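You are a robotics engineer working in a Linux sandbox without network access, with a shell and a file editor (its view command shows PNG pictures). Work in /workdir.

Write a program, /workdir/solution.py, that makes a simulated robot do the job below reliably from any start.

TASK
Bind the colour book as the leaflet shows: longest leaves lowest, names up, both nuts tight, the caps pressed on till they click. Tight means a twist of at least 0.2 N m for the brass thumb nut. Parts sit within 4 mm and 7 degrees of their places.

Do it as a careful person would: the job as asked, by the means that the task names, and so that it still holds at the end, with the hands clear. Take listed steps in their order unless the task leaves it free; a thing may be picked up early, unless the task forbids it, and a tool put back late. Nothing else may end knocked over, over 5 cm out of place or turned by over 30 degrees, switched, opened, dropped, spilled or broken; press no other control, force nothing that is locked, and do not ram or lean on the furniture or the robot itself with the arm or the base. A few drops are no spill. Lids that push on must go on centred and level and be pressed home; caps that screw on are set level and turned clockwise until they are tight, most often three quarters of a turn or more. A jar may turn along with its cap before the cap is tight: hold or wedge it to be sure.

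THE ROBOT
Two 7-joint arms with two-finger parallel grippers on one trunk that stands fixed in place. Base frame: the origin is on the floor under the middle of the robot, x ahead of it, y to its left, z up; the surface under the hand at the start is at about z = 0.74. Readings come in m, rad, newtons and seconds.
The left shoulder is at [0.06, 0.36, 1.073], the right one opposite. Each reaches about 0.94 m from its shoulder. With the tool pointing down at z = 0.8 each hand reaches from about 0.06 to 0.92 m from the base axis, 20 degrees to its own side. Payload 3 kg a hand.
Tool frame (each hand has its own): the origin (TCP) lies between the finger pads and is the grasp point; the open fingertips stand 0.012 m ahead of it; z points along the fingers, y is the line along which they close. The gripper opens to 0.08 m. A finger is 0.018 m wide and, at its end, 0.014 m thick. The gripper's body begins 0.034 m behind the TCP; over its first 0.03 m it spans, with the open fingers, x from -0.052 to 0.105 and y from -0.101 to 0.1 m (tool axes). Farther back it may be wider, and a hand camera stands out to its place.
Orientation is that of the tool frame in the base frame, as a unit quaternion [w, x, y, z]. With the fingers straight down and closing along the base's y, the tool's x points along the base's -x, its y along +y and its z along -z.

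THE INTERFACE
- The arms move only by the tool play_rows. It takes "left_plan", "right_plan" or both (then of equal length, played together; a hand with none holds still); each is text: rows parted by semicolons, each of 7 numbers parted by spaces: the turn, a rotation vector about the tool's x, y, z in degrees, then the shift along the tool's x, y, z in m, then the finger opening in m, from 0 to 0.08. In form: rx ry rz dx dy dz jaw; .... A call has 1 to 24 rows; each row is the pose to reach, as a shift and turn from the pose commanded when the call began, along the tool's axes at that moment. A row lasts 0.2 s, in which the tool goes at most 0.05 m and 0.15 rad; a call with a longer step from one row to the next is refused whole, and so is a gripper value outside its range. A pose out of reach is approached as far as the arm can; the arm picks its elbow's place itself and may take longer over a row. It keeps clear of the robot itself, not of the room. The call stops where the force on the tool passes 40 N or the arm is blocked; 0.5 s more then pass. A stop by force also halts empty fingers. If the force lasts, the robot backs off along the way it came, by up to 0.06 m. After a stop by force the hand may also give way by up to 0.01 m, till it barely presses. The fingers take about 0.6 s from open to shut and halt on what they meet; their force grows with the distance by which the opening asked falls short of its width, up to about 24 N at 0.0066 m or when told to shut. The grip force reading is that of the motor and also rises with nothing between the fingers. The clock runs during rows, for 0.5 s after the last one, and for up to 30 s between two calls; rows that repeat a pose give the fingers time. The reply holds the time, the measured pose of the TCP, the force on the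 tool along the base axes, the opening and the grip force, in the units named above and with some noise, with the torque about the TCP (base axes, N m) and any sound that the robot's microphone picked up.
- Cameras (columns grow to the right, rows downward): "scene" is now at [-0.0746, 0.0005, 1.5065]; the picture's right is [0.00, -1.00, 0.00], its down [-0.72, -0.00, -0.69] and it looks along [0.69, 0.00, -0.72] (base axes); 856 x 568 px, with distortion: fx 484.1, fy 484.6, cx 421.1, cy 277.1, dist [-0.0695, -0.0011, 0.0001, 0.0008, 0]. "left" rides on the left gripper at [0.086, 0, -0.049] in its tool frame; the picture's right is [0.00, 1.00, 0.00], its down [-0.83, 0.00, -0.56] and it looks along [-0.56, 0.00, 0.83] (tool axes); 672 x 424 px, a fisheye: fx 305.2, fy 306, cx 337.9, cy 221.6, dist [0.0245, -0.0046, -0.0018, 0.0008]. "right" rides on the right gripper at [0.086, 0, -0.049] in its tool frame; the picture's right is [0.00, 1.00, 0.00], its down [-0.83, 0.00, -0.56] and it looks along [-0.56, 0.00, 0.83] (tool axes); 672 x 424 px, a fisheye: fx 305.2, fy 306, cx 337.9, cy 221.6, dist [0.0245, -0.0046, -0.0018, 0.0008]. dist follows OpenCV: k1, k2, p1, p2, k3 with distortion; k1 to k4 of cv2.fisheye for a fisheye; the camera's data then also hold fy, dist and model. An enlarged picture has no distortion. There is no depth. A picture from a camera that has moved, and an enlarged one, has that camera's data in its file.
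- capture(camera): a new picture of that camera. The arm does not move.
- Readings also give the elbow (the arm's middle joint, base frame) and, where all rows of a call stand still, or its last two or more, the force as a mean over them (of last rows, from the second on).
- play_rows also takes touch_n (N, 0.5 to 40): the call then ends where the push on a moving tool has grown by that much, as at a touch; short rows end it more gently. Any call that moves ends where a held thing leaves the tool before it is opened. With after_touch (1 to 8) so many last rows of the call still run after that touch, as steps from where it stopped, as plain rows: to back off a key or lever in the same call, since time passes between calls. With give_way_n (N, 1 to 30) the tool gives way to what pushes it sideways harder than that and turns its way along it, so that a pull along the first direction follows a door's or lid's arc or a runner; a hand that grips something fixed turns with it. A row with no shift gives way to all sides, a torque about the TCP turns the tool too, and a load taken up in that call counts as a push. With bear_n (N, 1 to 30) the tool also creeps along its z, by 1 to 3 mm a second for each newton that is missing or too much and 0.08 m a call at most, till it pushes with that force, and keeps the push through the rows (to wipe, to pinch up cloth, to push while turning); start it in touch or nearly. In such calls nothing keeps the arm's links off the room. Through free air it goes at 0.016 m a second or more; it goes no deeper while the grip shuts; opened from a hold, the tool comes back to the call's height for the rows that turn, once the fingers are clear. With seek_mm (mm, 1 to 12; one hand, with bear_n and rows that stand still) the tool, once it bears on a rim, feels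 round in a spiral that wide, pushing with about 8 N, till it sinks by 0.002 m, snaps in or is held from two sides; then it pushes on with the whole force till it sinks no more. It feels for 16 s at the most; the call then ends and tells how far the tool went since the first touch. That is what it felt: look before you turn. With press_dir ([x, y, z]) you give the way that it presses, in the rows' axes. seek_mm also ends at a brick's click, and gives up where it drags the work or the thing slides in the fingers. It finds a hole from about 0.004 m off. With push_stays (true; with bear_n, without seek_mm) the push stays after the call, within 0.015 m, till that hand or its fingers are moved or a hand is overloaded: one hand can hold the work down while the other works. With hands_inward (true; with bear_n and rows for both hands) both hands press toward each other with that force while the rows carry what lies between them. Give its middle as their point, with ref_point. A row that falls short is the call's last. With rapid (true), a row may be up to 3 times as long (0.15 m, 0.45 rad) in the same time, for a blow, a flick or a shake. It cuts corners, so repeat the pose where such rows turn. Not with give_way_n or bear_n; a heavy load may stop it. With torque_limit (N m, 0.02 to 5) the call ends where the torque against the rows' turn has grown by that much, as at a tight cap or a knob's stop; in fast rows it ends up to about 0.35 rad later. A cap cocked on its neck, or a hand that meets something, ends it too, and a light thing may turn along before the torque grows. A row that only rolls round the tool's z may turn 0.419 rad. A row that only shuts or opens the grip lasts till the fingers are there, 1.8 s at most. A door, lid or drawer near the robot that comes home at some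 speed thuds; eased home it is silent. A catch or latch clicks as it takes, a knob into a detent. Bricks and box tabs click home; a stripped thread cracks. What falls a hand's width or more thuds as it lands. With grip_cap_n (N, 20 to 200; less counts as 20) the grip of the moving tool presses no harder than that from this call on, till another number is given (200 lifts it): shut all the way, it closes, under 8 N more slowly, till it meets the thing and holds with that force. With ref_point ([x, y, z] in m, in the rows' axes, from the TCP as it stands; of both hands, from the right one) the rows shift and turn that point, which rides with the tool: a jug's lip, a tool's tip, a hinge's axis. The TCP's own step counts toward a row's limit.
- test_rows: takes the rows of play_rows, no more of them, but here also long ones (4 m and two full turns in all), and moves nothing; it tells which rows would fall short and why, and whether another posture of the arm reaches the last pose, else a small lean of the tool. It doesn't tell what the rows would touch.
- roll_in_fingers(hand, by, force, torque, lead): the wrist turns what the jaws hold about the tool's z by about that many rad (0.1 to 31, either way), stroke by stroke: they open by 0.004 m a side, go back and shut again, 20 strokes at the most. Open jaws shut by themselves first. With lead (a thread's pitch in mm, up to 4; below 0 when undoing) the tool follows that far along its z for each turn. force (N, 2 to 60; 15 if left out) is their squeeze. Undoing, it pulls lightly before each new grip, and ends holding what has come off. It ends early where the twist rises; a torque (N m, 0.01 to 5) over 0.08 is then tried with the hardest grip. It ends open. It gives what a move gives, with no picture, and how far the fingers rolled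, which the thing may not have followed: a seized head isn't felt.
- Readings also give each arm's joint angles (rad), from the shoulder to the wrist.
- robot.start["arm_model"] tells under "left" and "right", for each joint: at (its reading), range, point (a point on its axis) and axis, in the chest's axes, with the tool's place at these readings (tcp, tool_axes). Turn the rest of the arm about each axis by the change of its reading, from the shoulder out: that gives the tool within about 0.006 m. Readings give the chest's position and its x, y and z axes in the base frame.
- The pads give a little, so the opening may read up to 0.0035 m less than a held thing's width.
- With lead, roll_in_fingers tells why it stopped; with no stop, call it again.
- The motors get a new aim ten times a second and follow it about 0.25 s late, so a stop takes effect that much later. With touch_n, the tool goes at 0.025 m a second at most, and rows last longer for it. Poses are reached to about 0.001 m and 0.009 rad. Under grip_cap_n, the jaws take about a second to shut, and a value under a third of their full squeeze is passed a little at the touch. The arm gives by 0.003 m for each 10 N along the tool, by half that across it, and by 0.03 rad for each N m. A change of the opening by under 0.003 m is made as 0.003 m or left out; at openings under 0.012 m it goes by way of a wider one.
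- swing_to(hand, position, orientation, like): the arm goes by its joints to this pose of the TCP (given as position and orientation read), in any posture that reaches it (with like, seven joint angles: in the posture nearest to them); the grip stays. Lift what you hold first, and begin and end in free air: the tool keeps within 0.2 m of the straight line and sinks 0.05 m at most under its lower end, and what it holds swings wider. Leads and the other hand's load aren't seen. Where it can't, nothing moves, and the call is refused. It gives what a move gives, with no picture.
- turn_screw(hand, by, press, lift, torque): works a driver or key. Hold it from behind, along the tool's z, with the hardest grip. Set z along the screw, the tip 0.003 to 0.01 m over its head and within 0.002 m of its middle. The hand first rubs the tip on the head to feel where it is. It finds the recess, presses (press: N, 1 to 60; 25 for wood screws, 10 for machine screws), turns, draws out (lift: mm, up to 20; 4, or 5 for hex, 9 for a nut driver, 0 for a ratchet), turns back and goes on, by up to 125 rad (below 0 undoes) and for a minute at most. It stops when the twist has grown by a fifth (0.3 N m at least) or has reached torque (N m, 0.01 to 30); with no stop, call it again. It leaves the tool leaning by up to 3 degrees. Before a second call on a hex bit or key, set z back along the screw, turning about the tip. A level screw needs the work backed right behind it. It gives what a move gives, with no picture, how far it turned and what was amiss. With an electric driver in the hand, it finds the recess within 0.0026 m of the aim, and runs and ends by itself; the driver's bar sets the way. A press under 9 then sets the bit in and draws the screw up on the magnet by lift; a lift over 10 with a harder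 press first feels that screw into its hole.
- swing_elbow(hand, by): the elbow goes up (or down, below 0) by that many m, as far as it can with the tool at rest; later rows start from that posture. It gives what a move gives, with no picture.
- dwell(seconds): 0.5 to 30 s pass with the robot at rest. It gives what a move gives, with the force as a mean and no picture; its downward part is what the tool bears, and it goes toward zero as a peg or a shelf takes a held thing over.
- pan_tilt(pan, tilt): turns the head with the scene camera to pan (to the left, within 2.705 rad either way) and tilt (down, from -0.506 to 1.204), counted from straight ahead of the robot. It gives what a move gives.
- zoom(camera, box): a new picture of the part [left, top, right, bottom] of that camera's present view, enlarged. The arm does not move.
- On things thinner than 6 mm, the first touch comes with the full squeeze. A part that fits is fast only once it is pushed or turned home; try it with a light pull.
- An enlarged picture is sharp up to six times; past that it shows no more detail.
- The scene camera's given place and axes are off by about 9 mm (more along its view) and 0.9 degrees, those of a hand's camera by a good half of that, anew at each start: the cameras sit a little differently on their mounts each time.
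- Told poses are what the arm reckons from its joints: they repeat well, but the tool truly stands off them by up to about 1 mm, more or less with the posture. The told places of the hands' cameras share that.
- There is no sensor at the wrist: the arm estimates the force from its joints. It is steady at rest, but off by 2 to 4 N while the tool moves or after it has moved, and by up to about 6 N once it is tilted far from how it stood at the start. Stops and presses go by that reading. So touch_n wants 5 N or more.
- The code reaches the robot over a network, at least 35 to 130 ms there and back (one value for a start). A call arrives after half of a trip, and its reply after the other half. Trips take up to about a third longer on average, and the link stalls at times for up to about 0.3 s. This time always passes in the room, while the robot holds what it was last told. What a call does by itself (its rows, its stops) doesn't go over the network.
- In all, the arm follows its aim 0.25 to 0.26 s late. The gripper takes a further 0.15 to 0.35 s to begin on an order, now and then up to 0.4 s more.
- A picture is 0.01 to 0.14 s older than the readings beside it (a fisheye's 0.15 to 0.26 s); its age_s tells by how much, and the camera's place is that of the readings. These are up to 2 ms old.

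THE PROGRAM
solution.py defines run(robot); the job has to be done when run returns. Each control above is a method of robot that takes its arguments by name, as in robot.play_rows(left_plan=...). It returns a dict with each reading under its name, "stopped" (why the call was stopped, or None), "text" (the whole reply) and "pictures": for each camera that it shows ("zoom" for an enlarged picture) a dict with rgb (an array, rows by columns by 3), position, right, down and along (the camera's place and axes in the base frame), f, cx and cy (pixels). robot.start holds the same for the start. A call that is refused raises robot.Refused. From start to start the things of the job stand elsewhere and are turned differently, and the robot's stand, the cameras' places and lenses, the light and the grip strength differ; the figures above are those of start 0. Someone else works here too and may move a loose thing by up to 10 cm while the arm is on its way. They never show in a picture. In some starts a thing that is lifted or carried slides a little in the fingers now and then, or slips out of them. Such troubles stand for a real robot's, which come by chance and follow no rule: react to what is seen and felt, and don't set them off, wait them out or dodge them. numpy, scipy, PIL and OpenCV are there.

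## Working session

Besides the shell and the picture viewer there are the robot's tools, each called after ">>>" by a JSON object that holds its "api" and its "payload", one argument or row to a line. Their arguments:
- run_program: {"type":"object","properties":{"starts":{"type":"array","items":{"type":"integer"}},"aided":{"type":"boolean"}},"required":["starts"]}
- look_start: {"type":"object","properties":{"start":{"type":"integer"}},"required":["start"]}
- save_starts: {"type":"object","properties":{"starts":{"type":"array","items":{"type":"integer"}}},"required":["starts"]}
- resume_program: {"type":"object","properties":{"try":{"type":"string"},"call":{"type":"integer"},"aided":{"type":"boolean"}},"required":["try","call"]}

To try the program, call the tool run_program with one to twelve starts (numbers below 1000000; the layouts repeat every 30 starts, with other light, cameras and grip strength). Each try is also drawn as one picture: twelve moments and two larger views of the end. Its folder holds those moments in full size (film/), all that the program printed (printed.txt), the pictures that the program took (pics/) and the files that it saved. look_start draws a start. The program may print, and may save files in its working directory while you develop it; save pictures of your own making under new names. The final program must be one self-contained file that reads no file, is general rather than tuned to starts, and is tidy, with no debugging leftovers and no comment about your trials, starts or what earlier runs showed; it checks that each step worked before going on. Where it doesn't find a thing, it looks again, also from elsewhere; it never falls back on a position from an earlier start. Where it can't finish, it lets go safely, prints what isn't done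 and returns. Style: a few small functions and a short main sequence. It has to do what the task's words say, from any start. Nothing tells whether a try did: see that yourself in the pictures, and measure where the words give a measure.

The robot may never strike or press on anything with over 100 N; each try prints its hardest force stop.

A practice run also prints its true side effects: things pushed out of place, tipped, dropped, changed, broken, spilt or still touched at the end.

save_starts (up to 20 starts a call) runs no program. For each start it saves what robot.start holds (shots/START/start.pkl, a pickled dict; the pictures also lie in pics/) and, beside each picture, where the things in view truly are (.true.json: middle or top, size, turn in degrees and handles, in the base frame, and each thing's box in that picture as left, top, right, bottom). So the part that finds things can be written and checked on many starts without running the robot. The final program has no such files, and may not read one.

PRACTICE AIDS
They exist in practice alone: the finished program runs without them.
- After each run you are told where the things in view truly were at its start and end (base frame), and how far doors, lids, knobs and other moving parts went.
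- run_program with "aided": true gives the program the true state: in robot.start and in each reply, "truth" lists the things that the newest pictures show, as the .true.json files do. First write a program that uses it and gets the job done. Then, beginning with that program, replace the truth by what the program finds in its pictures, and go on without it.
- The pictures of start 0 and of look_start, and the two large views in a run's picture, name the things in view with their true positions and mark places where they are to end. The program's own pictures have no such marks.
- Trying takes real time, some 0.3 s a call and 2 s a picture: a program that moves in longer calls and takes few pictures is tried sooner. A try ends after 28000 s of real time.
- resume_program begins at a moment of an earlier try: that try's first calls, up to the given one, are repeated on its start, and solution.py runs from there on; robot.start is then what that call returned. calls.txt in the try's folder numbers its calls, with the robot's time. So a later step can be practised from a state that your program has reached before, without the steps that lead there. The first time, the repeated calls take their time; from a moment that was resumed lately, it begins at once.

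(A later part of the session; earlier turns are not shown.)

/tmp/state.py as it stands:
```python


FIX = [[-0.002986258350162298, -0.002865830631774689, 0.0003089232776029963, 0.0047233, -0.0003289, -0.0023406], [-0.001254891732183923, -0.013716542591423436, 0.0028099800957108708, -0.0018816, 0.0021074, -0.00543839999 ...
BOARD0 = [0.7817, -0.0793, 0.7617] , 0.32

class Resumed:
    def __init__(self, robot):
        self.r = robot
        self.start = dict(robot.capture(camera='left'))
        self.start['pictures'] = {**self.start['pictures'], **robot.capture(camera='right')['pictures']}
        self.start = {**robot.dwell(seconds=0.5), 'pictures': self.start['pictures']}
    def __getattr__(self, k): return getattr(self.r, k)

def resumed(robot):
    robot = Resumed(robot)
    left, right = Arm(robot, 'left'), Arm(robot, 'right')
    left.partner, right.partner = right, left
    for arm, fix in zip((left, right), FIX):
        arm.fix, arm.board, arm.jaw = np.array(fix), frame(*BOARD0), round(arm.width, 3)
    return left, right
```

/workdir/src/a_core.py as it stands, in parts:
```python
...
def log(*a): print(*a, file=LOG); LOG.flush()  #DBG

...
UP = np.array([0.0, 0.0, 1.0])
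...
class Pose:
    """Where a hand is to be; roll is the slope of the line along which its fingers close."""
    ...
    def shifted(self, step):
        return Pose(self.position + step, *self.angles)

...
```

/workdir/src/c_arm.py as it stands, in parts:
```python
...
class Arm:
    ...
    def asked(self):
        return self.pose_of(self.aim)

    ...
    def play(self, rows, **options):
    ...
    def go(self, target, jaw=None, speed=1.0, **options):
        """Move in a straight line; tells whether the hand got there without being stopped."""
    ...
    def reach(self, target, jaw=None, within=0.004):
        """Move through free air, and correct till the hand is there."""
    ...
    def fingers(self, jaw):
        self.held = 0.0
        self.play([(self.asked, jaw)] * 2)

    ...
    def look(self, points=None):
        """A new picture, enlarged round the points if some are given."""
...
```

```bash
cd /workdir && cat src/e_stack.py src/f_small.py; for f in dev/m2.py dev/m5.py dev/m6.py dev/m7.py tools/res.sh tools/build.sh dev/load.py; do echo "#### $f"; cat $f; done
```

```text
# ---------------------------------------------------------------- stacking the leaves and the bar

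PAD_DEPTH = 0.003
CLEAR = THREAD_TIP + 0.008


@dataclass
class Grip:
    """Where the pads' lowest corner takes a plate (in its frame), and the hand's yaw from the plate's, and lean.

    The tip is how far the plate's far edge is raised at its seat, which lets the arm reach farther."""
    point: np.ndarray
    turn: float
    lean: float
    tip: float = 0.0

    def on(self, T, arm):
        attitude = arm.pose_of(T @ Pose(np.zeros(3), self.turn, self.lean).matrix)
        yaw = wrap(attitude.yaw, arm.bearing(T[:3, 3]) + 140 * arm.outward)
        return pose_putting(pad_corner(attitude.lean), carry(T, self.point), yaw, attitude.lean, attitude.roll)

    def at(self, seat):
        return seat @ frame([-BAR_THICK / 2 * np.radians(self.tip), 0, 0], pitch=-self.tip)


def grips_for(plate, arm):
    """Ways to hold a plate by its long sides, the handiest first."""
    depth = -plate.thick - PAD_DEPTH
    if plate.is_bar:
        return [Grip(np.array([0, 0, depth]), -90 * arm.outward, lean, tip) for tip in (0, 2, 4) for lean in (25, 33, 42)]
    handy = min(plate.length / 2 - LEAF_HEAD, 0.045) + 0.005
    return [Grip(np.array([-back, 0, depth]), 0.0, lean) for lean in (25, 33, 40)
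            for back in np.arange(handy, plate.length - LEAF_HEAD - 0.003, 0.006)]


def choose_grip(arm, plate, seat):
    """The first grip that is in reach and clear of the posts, both where the plate lies and at its seat."""
    def room(grip):
        poses = [grip.on(T, arm) for T in (plate.T, arm.board @ grip.at(seat))]
        gaps = [clearance(pose, plate.gape, post_lines(arm.board)) - 0.009 for pose in poses]
        return min(0, *gaps, *(LONGEST_STRETCH - arm.stretch(pose) for pose in poses))
    grip = max(grips_for(plate, arm), key=room)  #DBG
    log('grip', grip.point, grip.lean, grip.tip, round(room(grip), 4))  #DBG
    return max(grips_for(plate, arm), key=room)


def head_of(plate):
    """Points that frame a plate's holes."""
    corners = plate.corners * [1, 1.2, 1] + np.outer([1, 1, 0, 0], [0.006, 0, 0])
    corners[:, 0] = np.maximum(corners[:, 0], -0.035)
    return carry(plate.T, corners)


def pick_plate(arm, plate, grip):
    """Take a plate from where it is thought to lie; gives its frame in the tool's, or None if it is not there."""
    arm.travel(grip.on(plate.T, arm).shifted(0.025 * UP), jaw=plate.gape, height=CLEAR + 0.016)
    plate = fit_plate(arm.look(head_of(plate)), plate, LYING, (0.004, 0.002, 0.001))
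    if plate is None:
        return None
    log('pick', plate.length, plate.T[:3, 3], heading(plate.T[:, 0]))  #DBG
    arm.reach(grip.on(plate.T, arm).shifted(0.014 * UP), within=0.002)
    if not arm.go(grip.on(plate.T, arm), touch_n=10) or not arm.grip(plate.width):
        arm.fingers(plate.gape)
        return None
    held = np.linalg.inv(arm.T) @ plate.T
    held[1, 3] -= carry(held, grip.point)[1]
    return held


def pose_for(arm, held, place):
    """The pose that brings a held plate's frame onto another."""
    return arm.pose_of(place @ np.linalg.inv(held))


def seen_in_hand(arm, view, plate, held):
    guess = Plate(plate.length, arm.T @ held)
    seen = fit_plate(view, guess, HELD, (0.005, 0.003, 0.0015, 0.001), doubt=0.15)
    log('   in hand', seen and step_between(guess.T, seen.T) * [57, 57, 57, 1e3, 1e3, 1e3], guess.shares)  #DBG
    return seen and np.linalg.inv(arm.T) @ seen.T


def line_up(arm, plate, held, seat):
    """Hold a plate just short of its posts and measure both in one picture; gives its frame in the tool's."""
    posts = POSTS[np.abs(POSTS[:, 1] - seat[1, 3]) < (0.05 if plate.is_bar else 0.02)]
    for _ in range(3):
        short = arm.board @ frame([-0.028, 0, CLEAR + plate.thick - BOARD - seat[2, 3]]) @ seat
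        arm.travel(pose_for(arm, held, short), height=pose_for(arm, held, short).position[2])
        view = arm.look(np.vstack([head_of(Plate(plate.length, short)), carry(arm.board, posts + [0.01, 0, 0])]))
        held, board = seen_in_hand(arm, view, plate, held), fit_board(view, arm.board, posts)
        if held is None:
            raise Trouble("a plate sits askew in the fingers")
        if board is not None:
            arm.board = board
            return held
        spot_board(arm)
    raise Trouble("the posts are not to be made out")


def thread_on(arm, plate, held, seat):
    """Bring a held plate's holes over their posts, slide it down them and let it go just over its seat."""
    for _ in range(3):
        held = line_up(arm, plate, held, seat)
        down = pose_for(arm, held, arm.board @ seat)
        tips = down.shifted((PLAIN_TIP - BOARD - seat[2, 3] + plate.thick) * UP)
        arm.reach(tips.shifted(0.006 * UP), within=0.0015)
        arm.go(tips.shifted(-0.003 * UP), speed=0.1, touch_n=15)
        now = seen_in_hand(arm, arm.look(head_of(Plate(plate.length, arm.T @ held))), plate, held)
        if not arm.stopped and now is not None and np.linalg.norm(step_between(held, now)[3:]) < 0.002:
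            arm.go(down.shifted((PAD_DEPTH + 0.002) * UP), speed=0.2, touch_n=15)
            arm.fingers(arm.width + 0.007)
            arm.reach(arm.asked.at_height(CLEAR + 0.016))
            return
        held = held if now is None else now
        arm.reach(tips.shifted(0.012 * UP))
    raise Trouble("a plate does not go over its posts")


def is_seated(arm, plate, seat):
    guess = Plate(plate.length, arm.board @ seat)
    seen = fit_plate(arm.look(head_of(guess)), guess, HELD)
    log('   seated', seen and step_between(guess.T, seen.T) * [57, 57, 57, 1e3, 1e3, 1e3], guess.shares)  #DBG
    return seen is not None


def lay_plate(arm, plate, seat):
    arm.take_turn()
    grip = choose_grip(arm, plate, seat)
    held = pick_plate(arm, plate, grip)
    if held is None:
        raise Trouble("leaf not there")
    thread_on(arm, plate, held, grip.at(seat))
    is_seated(arm, plate, seat)


# ---------------------------------------------------------------- finding the nuts and caps

def brassiness(colours):
    orange, yellow = colours[..., 0] - colours[..., 1], colours[..., 1] - colours[..., 2]
    glare = np.maximum(colours[..., 0] - np.log(212), 0)
    return np.minimum(yellow - orange, yellow + 3 * orange - 0.3) + 3 * glare


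def darkness(colours):
    return -colours.max(-1)


@dataclass(frozen=True)
class Kind:
    """A round part: its rims as (radius, height) about the middle of its grip, and what sets it off in a picture."""
    name: str
    rims: tuple
    likeness: object

    @property
    def radius(self):
        return max(radius for radius, _ in self.rims)

    @property
    def hull(self):
        return np.vstack([radius * spokes(32) + height * UP for radius, height in self.rims])


NUT = Kind("nut", ((0.013, 0.005), (0.013, -0.005), (0.0075, -0.010)), brassiness)
CAP = Kind("cap", ((0.004, 0.0075), (0.0071, 0.0045), (0.0071, -0.0075)), darkness)


def blobs(view, kind):
    """Places where a spot of this kind's size and colour stands out, with how clearly it does."""
    points, colours = view.from_above(MAT + 0.004, 0.2, 0.001)
    likeness = cv2.GaussianBlur(kind.likeness(colours), (0, 0), 0.8)
    disc = cv2.getStructuringElement(cv2.MORPH_ELLIPSE, (9, 9))
    core = cv2.GaussianBlur(likeness, (0, 0), 4) if kind is NUT else cv2.erode(likeness, disc)
    offsets = np.round(spokes(12)[:, :2] * (kind.radius + 0.0075) * 1000).astype(int)
    strength = np.sort([core - np.roll(likeness, k, (0, 1)) for k in offsets], axis=0)[2] * view.sees(points)
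    tops = (strength == ndimage.maximum_filter(strength, 15)) & (strength > 0.25)
    return list(zip(points[tops], strength[tops]))


def likely_places(views, kind):
    """Where parts of a kind may lie, the likeliest first: a spot counts for more if two views agree on it."""
    found = sorted((blob for view in views for blob in blobs(view, kind)), key=lambda blob: -blob[1])
    ranked = []
    for place, _ in found:
        if all(np.linalg.norm(place - other) > 0.015 for _, other in ranked):
            alike = [strength for other, strength in found if np.linalg.norm(place - other) < 0.015]
            ranked.append((sum(alike[:2]), place))
    ranked.sort(key=lambda item: -item[0])
    log('likely', kind.name, *['%.2f(%.3f,%.3f)' % (s, *p[:2]) for s, p in ranked[:6]])  #DBG
    return [place for score, place in ranked if score > 0.5]


def outline(view, kind, place):
    """The pixels round the part that a picture shows near a place, or None."""
    facing = Rotation.align_vectors([place - view.T[:3, 3]], [UP])[0].as_matrix()
    ticks = np.arange(-0.032, 0.032, 0.00025)
    flat = np.stack(np.broadcast_arrays(ticks[:, None], ticks, 0.0), -1)
    points, off = place + flat @ facing.T, np.linalg.norm(flat, axis=2)
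    likeness = cv2.GaussianBlur(kind.likeness(view.colours(points)), (0, 0), 1.0)
    inside = np.percentile(likeness[off < kind.radius + 0.008], 85)
    outside = np.percentile(likeness[off > kind.radius + 0.008], 70)
    mask = ndimage.binary_fill_holes(likeness > 0.45 * inside + 0.55 * outside)
    disc = cv2.getStructuringElement(cv2.MORPH_ELLIPSE, (15, 15))
    patches, count = ndimage.label(cv2.morphologyEx(mask.astype(np.uint8), cv2.MORPH_OPEN, disc))
    if not count or inside - outside < 0.15:
        return None
    patch = patches == 1 + np.argmax(ndimage.sum(off < kind.radius + 0.003, patches, range(1, count + 1)))
    view.dbg = (points, likeness, patch, inside, outside)  #DBG
    return view.project(points[patch & ~ndimage.binary_erosion(patch)])


def fit_outlines(views, kind, place):
    """The frame (z towards its top) of the part whose outline best matches these views, and the misfit."""
    directions, hull = spokes(24)[:, :2].T, kind.hull
    seen = [(view, outline(view, kind, place)) for view in views]
    seen = [(view, (pixels @ directions).max(0)) for view, pixels in seen if pixels is not None]
    if len(seen) < 2:
        return None, np.inf

    def misses(x, start):
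        points = carry(nudged(start, np.r_[x[:2] / 10, 0, x[2:] / 1000]), hull)
        return np.concatenate([((view.project(points) @ directions).max(0) - extent) * view.pixel_size(place) * 1000
                               for view, extent in seen])

    starts = [frame(place, yaw, pitch) for yaw, pitch in
              [(0, 0), (0, 180)] + list(itertools.product(range(0, 360, 60), (55, 110)))]
    fits = [(least_squares(misses, np.zeros(5), args=(T,), loss="soft_l1", f_scale=0.3, max_nfev=25), T) for T in starts]
    fit, start = min(fits, key=lambda item: item[0].cost)
    fit_outlines.costs = [(round(f.cost, 1), round(tilt_of(nudged(T, np.r_[f.x[:2] / 10, 0, 0, 0, 0])[:3, 2]))) for f, T in sorted(fits, key=lambda item: item[0].cost)]  #DBG
    return nudged(start, np.r_[fit.x[:2] / 10, 0, fit.x[2:] / 1000]), np.median(np.abs(fit.fun)) / 1000
#### dev/m2.py


def run(robot):
    left, right = Arm(robot, 'left'), Arm(robot, 'right')
    left.partner, right.partner = right, left
    pairs = take_stock((left, right))
    arm = right
    for level, pair in enumerate(pairs):
        jobs = [(left if leaf.middle[1] > left.board[1, 3] else right, leaf, side) for leaf, side in zip(pair, (1, -1))]
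        for arm, leaf, side in sorted(jobs, key=lambda job: job[0] is not arm):
            log('LEAF', level, side, arm.side)
            lay_plate(arm, leaf, frame([0, side * 1.5 * PITCH, (level + 1) * LEAF_THICK]))
    pickle.dump(dict(lf=left.fix, rf=right.fix, lb=left.board, rb=right.board), open('state.pkl', 'wb'))
    arm = left if left.board[1, 3] > 0 else right
    arm.take_turn()
    log('BAR')
    bar = [p for p in survey(arm, [(arm.board[0, 3] - 0.19, arm.board[1, 3])]) if p.is_bar][0]
    lay_plate(arm, bar, frame([0, 0, BAR_SEAT - BOARD]))
    arm.park()
#### dev/m5.py


def run(robot):
    left, right = Arm(robot, 'left'), Arm(robot, 'right')
    left.partner, right.partner = right, left
    left.park()
    calibrate(right)
    views = []
    for x, y in ((0.62, -0.28), (0.82, -0.28), (0.82, -0.45), (0.62, -0.45)):
        right.travel(right.looking_at([x, y, MAT], 0.23))
        views.append(right.look())
    data = []
    for kind in (NUT, CAP):
        for place in likely_places(views, kind)[:3 if kind is CAP else 2]:
            if place[0] > .975: continue
            order = ((0, 30), (-120, -10), (-240, -10))
            shots = []
            for turn, lean in order[::1 if right.pose.yaw > -100 else -1]:
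                pose = right.looking_at(place, 0.16, right.bearing(place) + turn, lean)
                while right.stretch(pose) > LONGEST_STRETCH:
                    pose = pose.shifted((right.shoulder - place) * [.01, .01, 0])
                right.travel(pose, height=0.83)
                right.look(place + 0.028 * np.vstack([np.eye(3), -np.eye(3)]))
                shots.append(SHOTS[0])
            data.append((kind.name, place, shots))
    pickle.dump(data, open('data.pkl', 'wb'))
#### dev/m6.py


def run(robot):
    left, right = resumed(robot)
    arm = right
    locate_board(arm)
    arm.travel(arm.looking_at(arm.board[:3, 3] + [-0.08, -0.17, -0.012], 0.23)); arm.look()
    place = np.array([0.7794, -0.4336, MAT + 0.010])
    grip = pose_putting(np.array([0, 0, 0.004]), place, 0, 25)
    arm.travel(grip.shifted(0.025 * UP), jaw=0.04)
    edges = np.vstack([ring(0.005 * UP, 0.0038), ring(0.005 * UP, 0.0127, 48) * [1, 1, 1, -1, -1, -1]])
    box = 0.02 * np.vstack([np.eye(3), -np.eye(3)])
    v = arm.look(place + box)
    T = best_shift(v, edges, frame(place), 0.006, 0.0004)
    T, good = fit_edges(v, edges, T, LYING, (0.001, 0.0007, 0.0007)); log('nut', T[:3, 3], good.mean())
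    grip = pose_putting(np.array([0, 0, 0.004]), T[:3, 3], 0, 25)
    arm.reach(grip.shifted(0.014 * UP), within=0.002)
    arm.go(grip, touch_n=10); log('grip', arm.grip(0.026))
    held = np.linalg.inv(arm.T) @ T; held[1, 3] = 0
    post = POSTS[3]
    short = arm.board @ frame(post + [-0.03, 0, 0.018])
    arm.travel(pose_for(arm, held, short))
    v = arm.look(np.vstack([short[:3, 3] + box, carry(arm.board, POSTS[2:] + [0.01, 0, 0])]))
    T, good = fit_edges(v, edges, arm.T @ held, HELD, (0.002, 0.001, 0.0007)); log('in hand', step_between(arm.T @ held, T) * 1e3, good.mean())
    held = np.linalg.inv(arm.T) @ T
    arm.board = fit_board(v, arm.board, POSTS[2:])
    on = pose_for(arm, held, arm.board @ frame(post + [0, 0, 0.010]))
    arm.reach(on.shifted(0.005 * UP), within=0.0015); arm.look(on.position + box)
    arm.go(on.shifted(-0.006 * UP), speed=0.1, touch_n=6); log('on', on.position, arm.reply['text'])
    arm.look(on.position + box)
    log('held', held.tolist(), 'board', arm.board.tolist())
#### dev/m7.py


def run(robot):
    left, right = resumed(robot)
    arm = right
    box = 0.02 * np.vstack([np.eye(3), -np.eye(3)])
    nut = np.array([0.7822, -0.128, 0.8125])
    left.board = frame([.783, -.08, BOARD], -1)
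    spot = carry(left.board, [-0.136, 0.040, LEAF_THICK])
    pose = pose_putting(pad_corner(50), spot, heading(nut - spot), 50)
    left.travel(pose.shifted(0.012 * UP), jaw=0.0)
    left.go(pose.shifted(-0.006 * UP), speed=0.15, touch_n=6)
    down = (left.aim[:3, :3].T @ -UP).round(4).tolist()
    left.play([(left.asked, 0.0)] * 6, bear_n=14, push_stays=True, press_dir=down); log(left.reply['text'][-300:])
    robot.capture(camera='scene')
    stops = 0
    for k in range(6):
        p = nut + [0, 0, .0075]
        y0 = arm.asked.yaw
        rows = [(arm.asked, 0.034)] + [(Pose(p, y, 0), 0.034) for y in np.linspace(y0, -40, 6)[1:]] + [(Pose(p, -40, 0), 0.034), (Pose(p, -40, 0), 0)]
        arm.play(rows); m0 = arm.moment
        rows = [(Pose(p, y, 0), 0) for y in (-47, -54, -61, -68, -75, -82, -89, -96, -103, -110, -117, -124, -131, -138, -138)]
        arm.play(rows, torque_limit=0.45 if k < 4 else 2); log('      moment', m0, arm.moment, arm.reply['right_gripper_force'], arm.reply['left_force'], arm.reply['text'].split('head pan')[1][30:])
        log('dwell', [robot.dwell(seconds=0.5)['right_moment'][2] for _ in range(4)]); arm.look(nut + box)
        arm.fingers(0.034); log('free', [robot.dwell(seconds=0.5)['right_moment'][2] for _ in range(4)])
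    arm.reach(arm.asked.shifted(0.03 * UP)); arm.look(nut + 2 * box)
    left.read(robot.dwell(seconds=0.5)); left.aim = left.T
    left.reach(left.pose.shifted(0.04 * UP)); left.park()
#### tools/res.sh
#!/bin/bash
# res.sh run main.py : dev build whose run() starts from a resumed moment; calibration is taken from that run's log
cd /workdir
python3 - "$1" > /tmp/state.py <<'P'
import sys,re,numpy as np
L=open(f'/workdir/runs/{sys.argv[1]}/log.txt',errors='replace').read()
c=re.findall(r'calib \d+ \[(.*?)\] \[(.*?)\]',L)
fx=[list(np.radians(np.array(a.split(),float)))+list(np.array(b.split(),float)[:3]/1e3) for a,b in c]
b=re.findall(r'fit_board \[(.*?)\] (\S+)',L)[-1]
print('\n\nFIX =',[[float(v) for v in f] for f in fx]); print('BOARD0 =',[float(v) for v in b[0].split()],',',b[1])
print('''
class Resumed:
    def __init__(self, robot):
        self.r = robot
        self.start = dict(robot.capture(camera='left'))
        self.start['pictures'] = {**self.start['pictures'], **robot.capture(camera='right')['pictures']}
        self.start = {**robot.dwell(seconds=0.5), 'pictures': self.start['pictures']}
    def __getattr__(self, k): return getattr(self.r, k)

def resumed(robot):
    robot = Resumed(robot)
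    left, right = Arm(robot, 'left'), Arm(robot, 'right')
    left.partner, right.partner = right, left
    for arm, fix in zip((left, right), FIX):
        arm.fix, arm.board, arm.jaw = np.array(fix), frame(*BOARD0), round(arm.width, 3)
    return left, right
''')
P
cat src/*.py /tmp/state.py $2 > solution.py; python3 -m py_compile solution.py
#### tools/build.sh
#!/bin/bash
# build.sh [extra main]  -> dev build ; build.sh final -> stripped
cd /workdir
if [ "$1" = final ]; then cat src/*.py | grep -v '#DBG' > solution.py; else cat src/*.py $1 > solution.py; fi
python3 -m py_compile solution.py
#### dev/load.py
import glob,os,json,sys
_src=''.join(open(f).read() for f in sorted(glob.glob('/workdir/src/*.py')))
_src=_src.replace("LOG = open('log.txt', 'a')","LOG = sys.stdout")
exec(compile(_src,'sol','exec'))
def pic(path):
    d=json.load(open(path.replace('.png','.json'))); d['rgb']=cv2.imread(path)[:,:,::-1].copy(); return d
import pickle
def shot(run,n):
    d=pickle.load(open('/workdir/runs/%s/shot%03d.pkl'%(run,n),'rb')); p=d['picture']; p['rgb']=cv2.imdecode(d['jpg'],1)
    return View(p,d['fix'],d['tool'],d['opening'])
def bgr(v): return v.picture['rgb'][:,:,::-1].copy()
def dots(im,v,pts,col=(0,0,255),s=1):
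    for u in v.project(pts).reshape(-1,2)*s+(s-1)/2:
        if np.all(np.abs(u)<5000): cv2.circle(im,(int(round(u[0]*16)),int(round(u[1]*16))),16,col,-1,cv2.LINE_AA,4)
    return im
def sheet(ims,cols,path,w=None):
    if w: ims=[cv2.resize(i,(w,int(i.shape[0]*w/i.shape[1])),interpolation=cv2.INTER_AREA) for i in ims]
    H=max(i.shape[0] for i in ims); W=max(i.shape[1] for i in ims)
    out=np.zeros((H*((len(ims)+cols-1)//cols),W*cols,3),np.uint8)
    for k,i in enumerate(ims): out[k//cols*H:k//cols*H+i.shape[0],k%cols*W:k%cols*W+i.shape[1]]=i
    cv2.imwrite(path,out)
```

View /workdir/start0/pics/000_scene.png

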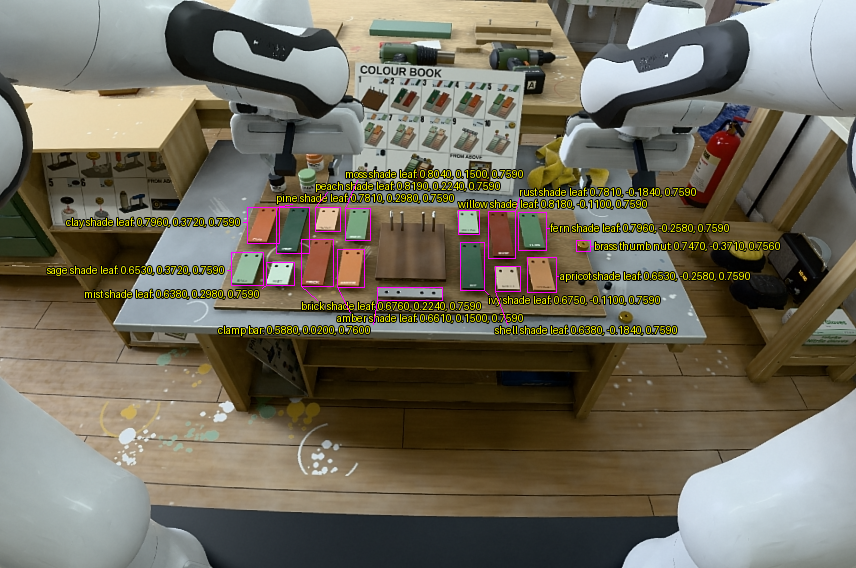

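```bash
cd /workdir && ls runs | tail -30; tail -n 20 runs/025_start4/log.txt | cut -c1-330; tail -5 runs/025_start4/calls.txt | cut -c1-300; ls runs/025_start4; nproc; free -g
```

```text
012_start0
012_start2
013_start2
014_start0
014_start2
015_start0
015_start2
016_start2
017_start2
018_start0
018_start4
019_start1
019_start10
019_start12
019_start13
019_start4
019_start5
020_start1
020_start10
020_start11
020_start12
020_start13
020_start2
020_start4
020_start5
021_start4
022_start4
023_start4
024_start4
025_start4
    l 15 err [-3.1 16.2  3.9] 2.9 -1.7 at [ 0.6412 -0.0191  0.8739] -31 48 0.0 f [-0.3  0.4 -1.2] w 0.0 j [ 0.3  0.7  0.2  1.7 -2.5  0.1 -0.7] 706.6   
433 701.9 s play_rows
434 701.9 s capture
435 702.0 s capture
436 703.3 s dwell
437 706.6 s play_rows
calls.txt
film
film.png
log.txt
pics
printed.txt
solution.py
2
               total        used        free      shared  buff/cache   available
Mem:               3           0           3           0           0           3
Swap:              0           0           0
```

```bash
cd /workdir && ls shots | head -30; python3 -c "
import pickle,numpy as np
s=pickle.load(open('shots/0/start.pkl','rb')) if __import__('os').path.exists('shots/0/start.pkl') else pickle.load(open('shots/1/start.pkl','rb'))
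m=s['arm_model']['left']
for k,v in m.items(): print(k,v)
"; ls dev; ls runs/025_start4/film
```

```text
0
1
10
11
12
13
14
15
16
17
18
19
2
3
4
5
6
7
8
9
at [0.20246, 0.07854, 0.09599, 2.02755, -0.00646, 1.03568, 0.30526]
range [[-2.86234, 2.86234], [-1.72788, 1.72788], [-2.86234, 2.86234], [0.10472, 3.03687], [-2.86234, 2.86234], [-0.57596, 3.12414], [-3.64774, 2.07694]]
point [[0.06, 0.36, 0.0], [0.06, 0.36, 0.0], [0.0843, 0.355, 0.315], [0.1629, 0.3308, 0.3086], [0.5186, 0.2205, 0.1837], [0.5186, 0.2205, 0.1837], [0.6026, 0.1941, 0.0768]]
axis [[0.0, 0.0, -1.0], [0.2011, 0.9796, 0.0], [-0.0769, 0.0158, -0.9969], [0.2938, 0.9558, -0.0075], [-0.8211, 0.2564, 0.5099], [0.297, 0.9549, -0.002], [0.0005, 0.0019, 1.0]]
slides [False, False, False, False, False, False, False]
tcp [0.6025, 0.1939, -0.0232]
tool_axes [[-1.0, -0.0037, 0.0005], [-0.0037, 1.0, -0.0019], [-0.0005, -0.0019, -1.0]]
base0.py
e1.py
e2.py
e3.py
fixes020.pkl
load.py
m1.py
m2.py
m3.py
m4.py
m5.py
m6.py
m7.py
t1.py
t10.py
t11.py
t2.py
t3.py
t4.py
t5.py
t6.py
t7.py
t8.py
t9.py
vis0.py
00_644s.png
01_644s.png
02_644s.png
03_679s.png
04_679s.png
05_679s.png
06_679s.png
07_679s.png
08_679s.png
09_707s.png
10_707s.png
11_707s.png
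```

```bash
cd /workdir && cat > dev/m8.py <<'E'


def run(robot):
    left, right = resumed(robot)
    arm = right
    box = 0.02 * np.vstack([np.eye(3), -np.eye(3)])
    nut = np.array([0.7822, -0.128, 0.8125])
    for k in range(7):
        p = nut + [0, 0, .0075]
        y0 = arm.asked.yaw
        rows = [(arm.asked, 0.034)] + [(Pose(p, y, 0), 0.034) for y in np.linspace(y0, -40, 6)[1:]] + [(Pose(p, -40, 0), 0.034), (Pose(p, -40, 0), 0)]
        arm.play(rows); m0 = arm.moment
        q = p - 0.004 * UP
        rows = [(Pose(q, y, 0), 0) for y in (-40, -40, -47, -54, -61, -68, -75, -82, -89, -96, -103, -110, -117, -124, -131, -138, -138)]
        arm.play(rows, torque_limit=0.45 if k < 5 else 2); log('      moment', m0, arm.moment, arm.reply['right_gripper_force'], arm.reply['text'].split('head pan')[1][30:])
        d = [robot.dwell(seconds=0.5) for _ in range(3)]
        log('dwell', [r['right_moment'][2] for r in d], [r['right_force'][2] for r in d]); arm.look(nut + 2 * box)
        arm.fingers(0.034)
        d = [robot.dwell(seconds=0.5) for _ in range(3)]
        log('free', [r['right_moment'][2] for r in d], [r['right_force'][2] for r in d])
    arm.reach(arm.asked.shifted(0.03 * UP)); arm.look(nut + 2 * box)
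E
tools/res.sh 018_start4 dev/m8.py
```

```text
(no output)
```

>>> {"api": "resume_program", "payload": {
  "try": "024_start4",
  "call": 433
}}

```text
start 4: the program crashed; ended at 721 s after 14 calls; force stops 0; side effects: none; picture: runs/026_start4/film.png
truly, at the start (base frame, m): clay shade leaf middle [0.796, 0.272, 0.759], turned -90.0 degrees; sage shade leaf middle [0.653, 0.272, 0.759], turned -90.0 degrees; pine shade leaf middle [0.781, 0.198, 0.759], turned -90.0 degrees; mist shade leaf middle [0.638, 0.198, 0.759], turned -90.0 degrees; peach shade leaf middle [0.819, 0.124, 0.759], turned -90.0 degrees; brick shade leaf middle [0.675, 0.124, 0.759], turned -90.0 degrees; moss shade leaf middle [0.804, 0.05, 0.759], turned -90.0 degrees; amber shade leaf middle [0.661, 0.05, 0.759], turned -90.0 degrees; willow shade leaf middle [0.819, -0.21, 0.759], turned -90.0 degrees; ivy shade leaf middle [0.675, -0.21, 0.759], turned -90.0 degrees; rust shade leaf middle [0.781, -0.284, 0.759], turned -90.0 degrees; shell shade leaf middle [0.638, -0.284, 0.759], turned -90.0 degrees; fern shade leaf middle [0.796, -0.358, 0.759], turned -90.0 degrees; apricot shade leaf middle [0.653, -0.358, 0.759], turned -90.0 degrees; clamp bar middle [0.588, -0.08, 0.76], turned -90.0 degrees; brass thumb nut middle [0.78, -0.435, 0.756], turned 30.0 degrees
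truly, at the end (base frame, m): clay shade leaf middle [0.734, -0.115, 0.773], turned -91.0 degrees; sage shade leaf middle [0.749, -0.043, 0.783], turned -91.0 degrees; pine shade leaf middle [0.719, -0.043, 0.763], turned -91.0 degrees; mist shade leaf middle [0.764, -0.044, 0.793], turned -91.0 degrees; peach shade leaf middle [0.755, -0.116, 0.788], turned -91.0 degrees; brick shade leaf middle [0.726, -0.115, 0.768], turned -91.0 degrees; moss shade leaf middle [0.742, -0.045, 0.778], turned -90.0 degrees; amber shade leaf middle [0.741, -0.115, 0.778], turned -91.0 degrees; willow shade leaf middle [0.757, -0.044, 0.788], turned -90.0 degrees; ivy shade leaf middle [0.727, -0.044, 0.768], turned -91.0 degrees; rust shade leaf middle [0.719, -0.115, 0.763], turned -91.0 degrees; shell shade leaf middle [0.763, -0.116, 0.793], turned -90.0 degrees; fern shade leaf middle [0.734, -0.044, 0.773], turned -91.0 degrees; apricot shade leaf middle [0.749, -0.116, 0.783], turned -91.0 degrees; clamp bar middle [0.783, -0.081, 0.799], turned -91.0 degrees; brass thumb nut middle [0.782, -0.128, 0.81], turned 20.0 degrees
Traceback (most recent call last):
  File "solution.py", line 1021, in run
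    arm.play(rows); m0 = arm.moment
    ~~~~~~~~^^^^^^
  File "solution.py", line 513, in play
    self.read(self.robot.play_rows(**self.plan(rows), **options))
              ~~~~~~~~~~~~~~~~~~~~^^^^^^^^^^^^^^^^^^^^^^^^^^^^^^
Refused: row 2 steps farther than a row can; nothing moved
```

```bash
cd /workdir && cat runs/026_start4/log.txt | cut -c1-330
```

```text
    r 8 err [-0.8  0.   0.6] 0.1 0.1 at [ 0.7814 -0.128   0.8206] -40 0 0.0 f [-0.3  0.5  1.1] w 0.0257 j [ 0.1  1.   0.4  1.2 -0.4  1.  -2. ] 706.5   
    r 17 err [0.3 0.  3.5] -0.2 0.0 at [ 0.7825 -0.128   0.8195] -138 0 0.1 f [-0.4 -3.1  5.5] w 0.0246 j [ 0.2  1.   0.1  1.2 -0.1  1.  -0.4] 712.5 {'torque_limit': 0.45}  
      moment [-0.11 -0.1  -0.08] [ 0.19 -0.01  0.13] 27.1 
dwell [0.15, 0.14, 0.13] [5.7, 5.5, 5.6]
  shot 1
    r 2 err [0.3 0.  3.5] -0.2 0.1 at [ 0.7825 -0.128   0.8195] -138 0 0.1 f [-0.6 -0.9  0.8] w 0.0346 j [ 0.2  1.   0.1  1.2 -0.1  1.  -0.4] 717.7   
free [0.13, 0.12, 0.13] [0.7, 0.9, 0.7]
```

```bash
cd /workdir && cat > dev/m8.py <<'E'


def run(robot):
    left, right = resumed(robot)
    arm = right
    box = 0.02 * np.vstack([np.eye(3), -np.eye(3)])
    nut = np.array([0.7822, -0.128, 0.8125])
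    def dw(name):
        d = [robot.dwell(seconds=0.5) for _ in range(2)]
        log(name, [r['right_moment'][2] for r in d], [r['right_force'][2] for r in d], d[-1]['right_position'])
    for k in range(6):
        p = nut + [0, 0, .0085]
        arm.aim = arm.T
        arm.go(Pose(p, -40, 0), jaw=0.034)
        arm.fingers(0); dw('shut')
        q = p - 0.004 * UP
        arm.play([(Pose(q, -40, 0), 0)] * 2); dw('pressed')
        rows = [(Pose(q, y, 0), 0) for y in (-47, -54, -61, -68, -75, -82, -89, -96, -103, -110, -117, -124, -131, -138, -138)]
        arm.play(rows, torque_limit=0.45 if k < 4 else 2); log('      moment', arm.moment, arm.reply['right_gripper_force'], arm.reply['text'].split('head pan')[1][30:])
        dw('turned'); arm.look(nut + 2 * box)
        arm.fingers(0.034); dw('free')
    arm.reach(arm.asked.shifted(0.03 * UP)); arm.look(nut + 2 * box)
E
tools/res.sh 018_start4 dev/m8.py
```

```text
(no output)
```

>>> {"api": "resume_program", "payload": {
  "try": "024_start4",
  "call": 433
}}

```text
start 4: the program ran to its end; ended at 823 s after 89 calls; force stops 0; side effects: none; picture: runs/027_start4/film.png
truly, at the start (base frame, m): clay shade leaf middle [0.796, 0.272, 0.759], turned -90.0 degrees; sage shade leaf middle [0.653, 0.272, 0.759], turned -90.0 degrees; pine shade leaf middle [0.781, 0.198, 0.759], turned -90.0 degrees; mist shade leaf middle [0.638, 0.198, 0.759], turned -90.0 degrees; peach shade leaf middle [0.819, 0.124, 0.759], turned -90.0 degrees; brick shade leaf middle [0.675, 0.124, 0.759], turned -90.0 degrees; moss shade leaf middle [0.804, 0.05, 0.759], turned -90.0 degrees; amber shade leaf middle [0.661, 0.05, 0.759], turned -90.0 degrees; willow shade leaf middle [0.819, -0.21, 0.759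], turned -90.0 degrees; ivy shade leaf middle [0.675, -0.21, 0.759], turned -90.0 degrees; rust shade leaf middle [0.781, -0.284, 0.759], turned -90.0 degrees; shell shade leaf middle [0.638, -0.284, 0.759], turned -90.0 degrees; fern shade leaf middle [0.796, -0.358, 0.759], turned -90.0 degrees; apricot shade leaf middle [0.653, -0.358, 0.759], turned -90.0 degrees; clamp bar middle [0.588, -0.08, 0.76], turned -90.0 degrees; brass thumb nut middle [0.78, -0.435, 0.756], turned 30.0 degrees
truly, at the end (base frame, m): clay shade leaf middle [0.739, -0.1, 0.773], turned -108.0 degrees; sage shade leaf middle [0.776, -0.036, 0.783], turned -109.0 degrees; pine shade leaf middle [0.747, -0.027, 0.763], turned -109.0 degrees; mist shade leaf middle [0.789, -0.041, 0.793], turned -109.0 degrees; peach shade leaf middle [0.76, -0.107, 0.788], turned -108.0 degrees; brick shade leaf middle [0.732, -0.098, 0.768], turned -108.0 degrees; moss shade leaf middle [0.768, -0.035, 0.778], turned -108.0 degrees; amber shade leaf middle [0.746, -0.102, 0.778], turned -108.0 degrees; willow shade leaf middle [0.783, -0.039, 0.788], turned -108.0 degrees; ivy shade leaf middle [0.754, -0.03, 0.768], turned -108.0 degrees; rust shade leaf middle [0.725, -0.096, 0.763], turned -108.0 degrees; shell shade leaf middle [0.767, -0.11, 0.793], turned -108.0 degrees; fern shade leaf middle [0.761, -0.032, 0.773], turned -109.0 degrees; apricot shade leaf middle [0.753, -0.105, 0.783], turned -108.0 degrees; clamp bar middle [0.796, -0.081, 0.799], turned -108.0 degrees; brass thumb nut middle [0.782, -0.127, 0.81], turned -102.0 degrees
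```

```bash
cd /workdir && cat runs/027_start4/log.txt | cut -c1-280
```

```text
    r 17 err [-0.6  0.5 -0.2] 0.0 0.1 at [ 0.7816 -0.1275  0.8208] -40 0 0.0 f [-0.1  0.2  0.6] w 0.0346 j [ 0.1  1.   0.4  1.2 -0.4  1.  -2. ] 707.3   
    r 2 err [-0.5  0.6 -0.1] 0.0 0.1 at [ 0.7817 -0.1274  0.8209] -40 0 0.0 f [0.  0.2 0.8] w 0.0254 j [ 0.1  1.   0.4  1.2 -0.4  1.  -2. ] 708.7   
shut [-0.03, -0.03] [0.8, 0.9] [0.7817, -0.1274, 0.8209]
    r 2 err [-0.5  0.6  3.9] 0.0 0.2 at [ 0.7817 -0.1274  0.8209] -40 0 0.1 f [-3.5 -1.   7.6] w 0.0254 j [ 0.1  1.   0.4  1.2 -0.4  1.  -2. ] 711.9   
pressed [-0.05, -0.03] [7.6, 7.6] [0.7818, -0.1274, 0.8209]
    r 15 err [0.8 0.4 3.1] -0.2 -0.1 at [ 0.783  -0.1276  0.8201] -138 0 0.1 f [ 2.1 -0.1  4.2] w 0.0246 j [ 0.2  1.   0.1  1.2 -0.1  1.  -0.4] 718.8 {'torque_limit': 0.45}  
      moment [-0.13  0.23  0.12] 27.1 
turned [0.11, 0.11] [4.3, 4.4] [0.7829, -0.1276, 0.8201]
  shot 1
    r 2 err [0.7 0.3 3.1] -0.2 -0.1 at [ 0.7829 -0.1277  0.8201] -138 0 0.1 f [0.7 0.1 0.2] w 0.0346 j [ 0.2  1.   0.1  1.2 -0.1  1.  -0.4] 722.9   
free [0.09, 0.1] [0.1, 0.1] [0.7829, -0.1277, 0.8201]
    r 16 err [-1.6  0.6 -2.8] 0.2 -0.1 at [ 0.7806 -0.1274  0.8182] -40 0 0.2 f [-0.2  0.4  0.6] w 0.0346 j [ 0.1  1.   0.4  1.2 -0.4  1.  -2. ] 728.9   
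    r 2 err [-1.6  0.5 -2.7] 0.1 -0.1 at [ 0.7806 -0.1275  0.8183] -40 0 0.1 f [0.1 0.1 0.8] w 0.0254 j [ 0.1  1.   0.4  1.2 -0.4  1.  -2. ] 730.1   
shut [0.02, 0.02] [1.0, 1.0] [0.7806, -0.1275, 0.8183]
    r 2 err [-1.6  0.6  1.3] 0.1 -0.0 at [ 0.7806 -0.1274  0.8183] -40 0 0.1 f [-3.  -0.7  7.7] w 0.0254 j [ 0.1  1.   0.4  1.2 -0.4  1.  -2. ] 733.3   
pressed [0.03, 0.0] [7.6, 7.5] [0.7806, -0.1274, 0.8183]
    r 15 err [0.7 0.  1.2] 0.6 -0.1 at [ 0.7829 -0.128   0.8182] -137 0 -0.1 f [2.8 0.3 5.5] w 0.0246 j [ 0.2  1.   0.1  1.2 -0.1  1.  -0.4] 739.8 {'torque_limit': 0.45}  
      moment [-0.27  0.05  0.12] 27.0 
turned [0.07, 0.0] [7.3, 5.0] [0.7828, -0.128, 0.8182]
  shot 2
    r 2 err [0.6 0.  1.2] 0.3 -0.0 at [ 0.7828 -0.128   0.8182] -138 0 -0.1 f [-0.4  0.7  0. ] w 0.0346 j [ 0.2  1.   0.1  1.2 -0.1  1.  -0.4] 744.0   
free [-0.06, -0.06] [0.1, 0.2] [0.7828, -0.128, 0.8182]
    r 16 err [-1.8 -0.2 -4.6] -0.2 -0.1 at [ 0.7804 -0.1282  0.8164] -40 0 -0.3 f [-0.2 -0.4  1.4] w 0.0346 j [ 0.1  1.   0.4  1.2 -0.4  1.  -2. ] 749.9   
    r 2 err [-1.8 -0.2 -4.6] -0.2 -0.1 at [ 0.7804 -0.1282  0.8164] -40 0 -0.1 f [-0.4 -0.3  1. ] w 0.0254 j [ 0.1  1.   0.4  1.2 -0.4  1.  -2. ] 751.5   
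shut [0.08, 0.06] [1.1, 1.1] [0.7804, -0.1282, 0.8164]
    r 2 err [-1.8 -0.2 -0.6] -0.4 0.0 at [ 0.7804 -0.1282  0.8164] -40 0 -0.1 f [-4.  -1.9  8.1] w 0.0254 j [ 0.1  1.   0.4  1.2 -0.4  1.  -2. ] 754.7   
pressed [0.07, 0.07] [7.0, 7.6] [0.7805, -0.1282, 0.8164]
    r 15 err [-1.3  0.1 -1.4] 78.9 0.2 at [ 0.7809 -0.1279  0.8156] -59 0 -0.0 f [-0.7 -0.2  0.8] w 0.0246 j [ 0.1  1.   0.3  1.2 -0.3  1.  -1.6] 758.3 {'torque_limit': 0.45} stopped in row 4 (right hand): the torque grew by the amount asked; the commanded pose is now the measure
      moment [0.05 0.02 0.22] 26.3  in row 4 (right hand): the torque grew by the amount asked; the commanded pose is now the measured one
turned [0.18, 0.21] [1.6, 0.9] [0.7808, -0.1285, 0.8158]
  shot 3
    r 2 err [-0.2 -0.7  0.2] -0.2 -0.1 at [ 0.7807 -0.1286  0.8158] -59 0 0.1 f [0.2 0.  1. ] w 0.0346 j [ 0.1  1.   0.3  1.2 -0.3  1.  -1.6] 762.4   
free [0.08, 0.07] [1.1, 1.2] [0.7807, -0.1286, 0.8158]
    r 6 err [ 1.   0.1 -0.4] -0.2 0.1 at [ 0.7832 -0.1279  0.8206] -40 0 0.0 f [ 0.   0.1 -0.9] w 0.0346 j [ 0.1  1.   0.4  1.2 -0.4  1.  -2. ] 766.4   
    r 2 err [ 1.  -0.3 -0.4] -0.2 0.1 at [ 0.7832 -0.1283  0.8206] -40 0 0.0 f [ 1.7 -0.1 -0.8] w 0.0262 j [ 0.1  1.   0.4  1.2 -0.4  1.  -2. ] 767.8   
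shut [0.05, 0.06] [-0.9, -0.5] [0.7832, -0.1283, 0.8206]
    r 2 err [ 1.  -0.2  3.5] -0.2 0.2 at [ 0.7832 -0.1282  0.8205] -40 0 0.1 f [-0.8 -1.1  3.1] w 0.0262 j [ 0.1  1.   0.4  1.2 -0.4  1.  -2. ] 771.0   
pressed [0.04, 0.06] [3.1, 3.1] [0.7833, -0.1282, 0.8205]
    r 15 err [1.1 1.1 1.9] 58.3 -0.1 at [ 0.7833 -0.1269  0.8189] -80 0 0.1 f [1.5 0.  0.4] w 0.0254 j [ 0.1  1.   0.3  1.2 -0.3  1.  -1.3] 775.9 {'torque_limit': 0.45} stopped in row 7 (right hand): the torque grew by the amount asked; the commanded pose is now the measured one 
      moment [ 0.09 -0.22  0.  ] 27.1  in row 7 (right hand): the torque grew by the amount asked; the commanded pose is now the measured one
turned [0.15, 0.02] [2.0, 0.2] [0.7832, -0.127, 0.8189]
  shot 4
    r 2 err [-0.1  0.   0. ] 0.2 0.1 at [ 0.7832 -0.1269  0.8189] -79 0 0.2 f [-0.4 -0.2  0.3] w 0.0343 j [ 0.1  1.   0.3  1.2 -0.3  1.  -1.3] 779.5   
free [0.01, -0.01] [0.3, 0.2] [0.7832, -0.127, 0.8189]
    r 9 err [ 0.9 -0.5  0.5] -0.2 -0.0 at [ 0.7831 -0.1285  0.8215] -40 0 0.1 f [ 1.6 -1.   0.9] w 0.0343 j [ 0.1  1.   0.4  1.2 -0.4  1.  -2. ] 784.1   
    r 2 err [ 0.2 -0.2  0.3] -0.2 0.0 at [ 0.7824 -0.1282  0.8213] -40 0 0.0 f [ 0.3 -1.6 -0.7] w 0.0259 j [ 0.1  1.   0.4  1.2 -0.4  1.  -2. ] 785.5   
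shut [0.07, 0.12] [-0.7, 0.3] [0.7822, -0.1281, 0.8213]
    r 2 err [ 0.1 -0.1  4.3] -0.1 -0.0 at [ 0.7823 -0.1281  0.8213] -40 0 0.0 f [-5.6 -4.5  8. ] w 0.0259 j [ 0.1  1.   0.4  1.2 -0.4  1.  -2. ] 788.7   
pressed [0.13, 0.16] [6.7, 5.3] [0.7823, -0.128, 0.8212]
    r 15 err [-0.4  1.1  0.9] 0.2 -0.1 at [ 0.7818 -0.1269  0.8179] -138 0 -0.2 f [-3.6  3.2  3. ] w 0.0262 j [ 0.2  1.   0.1  1.2 -0.1  1.  -0.4] 794.5 {'torque_limit': 2}  
      moment [-0.08 -0.02  0.4 ] 26.7 
turned [0.34, 0.27] [2.2, 3.5] [0.7819, -0.127, 0.8179]
  shot 5
    r 2 err [-0.3  1.1  0.9] -0.1 0.0 at [ 0.7819 -0.1269  0.8179] -138 0 -0.3 f [-0.7  0.2  0.5] w 0.034 j [ 0.2  1.   0.1  1.2 -0.1  1.  -0.4] 798.5   
free [0.16, 0.12] [0.4, 0.6] [0.7819, -0.127, 0.8179]
    r 16 err [ 0.3 -1.2 -0.6] -0.3 0.2 at [ 0.7825 -0.1292  0.8204] -40 0 0.2 f [ 1.9 -1.7  0.3] w 0.034 j [ 0.1  1.   0.4  1.2 -0.4  1.  -2. ] 804.5   
    r 2 err [ 0.2 -0.9 -0.5] -0.2 0.2 at [ 0.7824 -0.1289  0.8205] -40 0 0.1 f [ 2.9 -1.8  0.7] w 0.0251 j [ 0.1  1.   0.4  1.2 -0.4  1.  -2. ] 805.9   
shut [0.13, 0.2] [1.9, 0.2] [0.782, -0.1291, 0.8205]
    r 2 err [-0.2 -1.1  3.5] -0.1 0.2 at [ 0.782  -0.1291  0.8205] -40 0 0.1 f [-0.5 -2.1  6.1] w 0.0251 j [ 0.1  1.   0.4  1.2 -0.4  1.  -2. ] 809.1   
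pressed [0.23, 0.25] [6.0, 6.2] [0.7821, -0.1291, 0.8204]
    r 15 err [0.  1.5 0.8] 0.5 -0.0 at [ 0.7822 -0.1265  0.8178] -138 0 -0.1 f [-3.5  1.8  3.6] w 0.0259 j [ 0.2  1.   0.1  1.2 -0.1  1.  -0.4] 814.9 {'torque_limit': 2}  
      moment [ 0.02 -0.06  0.3 ] 27.0 
turned [0.24, 0.2] [3.8, 2.6] [0.7822, -0.1265, 0.8178]
  shot 6
    r 2 err [0.  1.5 0.8] 0.3 -0.0 at [ 0.7822 -0.1265  0.8178] -138 0 -0.1 f [ 0.1  1.1 -0.3] w 0.034 j [ 0.2  1.   0.1  1.2 -0.1  1.  -0.4] 819.0   
free [0.04, 0.03] [-0.4, -0.3] [0.7822, -0.1265, 0.8178]
    r 4 err [ 0.4 -0.7 -1.3] -0.2 -0.1 at [ 0.7826 -0.1287  0.8457] -138 0 -0.1 f [-0.1 -0.4 -0.2] w 0.034 j [ 0.2  0.9  0.1  1.2 -0.1  1.  -0.4] 822.5   
  shot 7
```

```bash
cd /workdir && cat > dev/m8.py <<'E'


def run(robot):
    left, right = resumed(robot)
    arm = right
    box = 0.02 * np.vstack([np.eye(3), -np.eye(3)])
    nut = np.array([0.7822, -0.128, 0.8125])
    def dw(name):
        d = [robot.dwell(seconds=0.5) for _ in range(2)]
        log(name, [r['right_moment'][2] for r in d], [r['right_force'][2] for r in d], d[-1]['right_position'])
    for k in range(6):
        p = nut + [0, 0, .0085]
        arm.reach(Pose(p, -50, 0), jaw=0.034, within=0.0015)
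        arm.fingers(0); dw('shut')
        q = arm.asked.position
        rows = [(Pose(q, y, 0), 0) for y in (-50, -50, -50, -50, -54, -61, -68, -75, -82, -89, -96, -103, -110, -117, -124, -131, -131)]
        arm.play(rows, torque_limit=0.45 if k < 5 else 1, bear_n=18); log('      moment', arm.moment, arm.reply['right_gripper_force'], arm.reply['text'].split('head pan')[1][30:])
        dw('turned'); arm.look(nut + 2 * box)
        arm.aim = arm.T
        arm.fingers(0.034); dw('free')
    arm.reach(arm.asked.shifted(0.03 * UP)); arm.look(nut + 2 * box)
E
tools/res.sh 018_start4 dev/m8.py
```

```text
(no output)
```

>>> {"api": "resume_program", "payload": {
  "try": "024_start4",
  "call": 433
}}

```text
start 4: the program crashed; ended at 725 s after 15 calls; force stops 0; side effects: book bar is still touched; picture: runs/028_start4/film.png
truly, at the start (base frame, m): clay shade leaf middle [0.796, 0.272, 0.759], turned -90.0 degrees; sage shade leaf middle [0.653, 0.272, 0.759], turned -90.0 degrees; pine shade leaf middle [0.781, 0.198, 0.759], turned -90.0 degrees; mist shade leaf middle [0.638, 0.198, 0.759], turned -90.0 degrees; peach shade leaf middle [0.819, 0.124, 0.759], turned -90.0 degrees; brick shade leaf middle [0.675, 0.124, 0.759], turned -90.0 degrees; moss shade leaf middle [0.804, 0.05, 0.759], turned -90.0 degrees; amber shade leaf middle [0.661, 0.05, 0.759], turned -90.0 degrees; willow shade leaf middle [0.819, -0.21, 0.759], turned -90.0 degrees; ivy shade leaf middle [0.675, -0.21, 0.759], turned -90.0 degrees; rust shade leaf middle [0.781, -0.284, 0.759], turned -90.0 degrees; shell shade leaf middle [0.638, -0.284, 0.759], turned -90.0 degrees; fern shade leaf middle [0.796, -0.358, 0.759], turned -90.0 degrees; apricot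 shade leaf middle [0.653, -0.358, 0.759], turned -90.0 degrees; clamp bar middle [0.588, -0.08, 0.76], turned -90.0 degrees; brass thumb nut middle [0.78, -0.435, 0.756], turned 30.0 degrees
truly, at the end (base frame, m): clay shade leaf middle [0.727, -0.12, 0.773], turned -78.0 degrees; sage shade leaf middle [0.725, -0.047, 0.783], turned -78.0 degrees; pine shade leaf middle [0.696, -0.054, 0.763], turned -77.0 degrees; mist shade leaf middle [0.739, -0.043, 0.793], turned -78.0 degrees; peach shade leaf middle [0.748, -0.116, 0.788], turned -77.0 degrees; brick shade leaf middle [0.719, -0.122, 0.768], turned -78.0 degrees; moss shade leaf middle [0.718, -0.05, 0.778], turned -77.0 degrees; amber shade leaf middle [0.733, -0.119, 0.778], turned -78.0 degrees; willow shade leaf middle [0.733, -0.045, 0.788], turned -78.0 degrees; ivy shade leaf middle [0.704, -0.053, 0.768], turned -77.0 degrees; rust shade leaf middle [0.712, -0.124, 0.763], turned -77.0 degrees; shell shade leaf middle [0.755, -0.115, 0.793], turned -77.0 degrees; fern shade leaf middle [0.711, -0.051, 0.773], turned -78.0 degrees; apricot shade leaf middle [0.741, -0.117, 0.783], turned -78.0 degrees; clamp bar middle [0.766, -0.075, 0.799], turned -76.0 degrees; brass thumb nut middle [0.777, -0.122, 0.81], turned 40.0 degrees
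Traceback (most recent call last):
  File "solution.py", line 1022, in run
    arm.reach(Pose(p, -50, 0), jaw=0.034, within=0.0015)
    ~~~~~~~~~^^^^^^^^^^^^^^^^^^^^^^^^^^^^^^^^^^^^^^^^^^^
  File "solution.py", line 546, in reach
    raise Trouble(f"the {self.side} hand does not get to {target.position.round(3)}")
<run_path>.Trouble: the right hand does not get to [ 0.782 -0.128  0.821]
```

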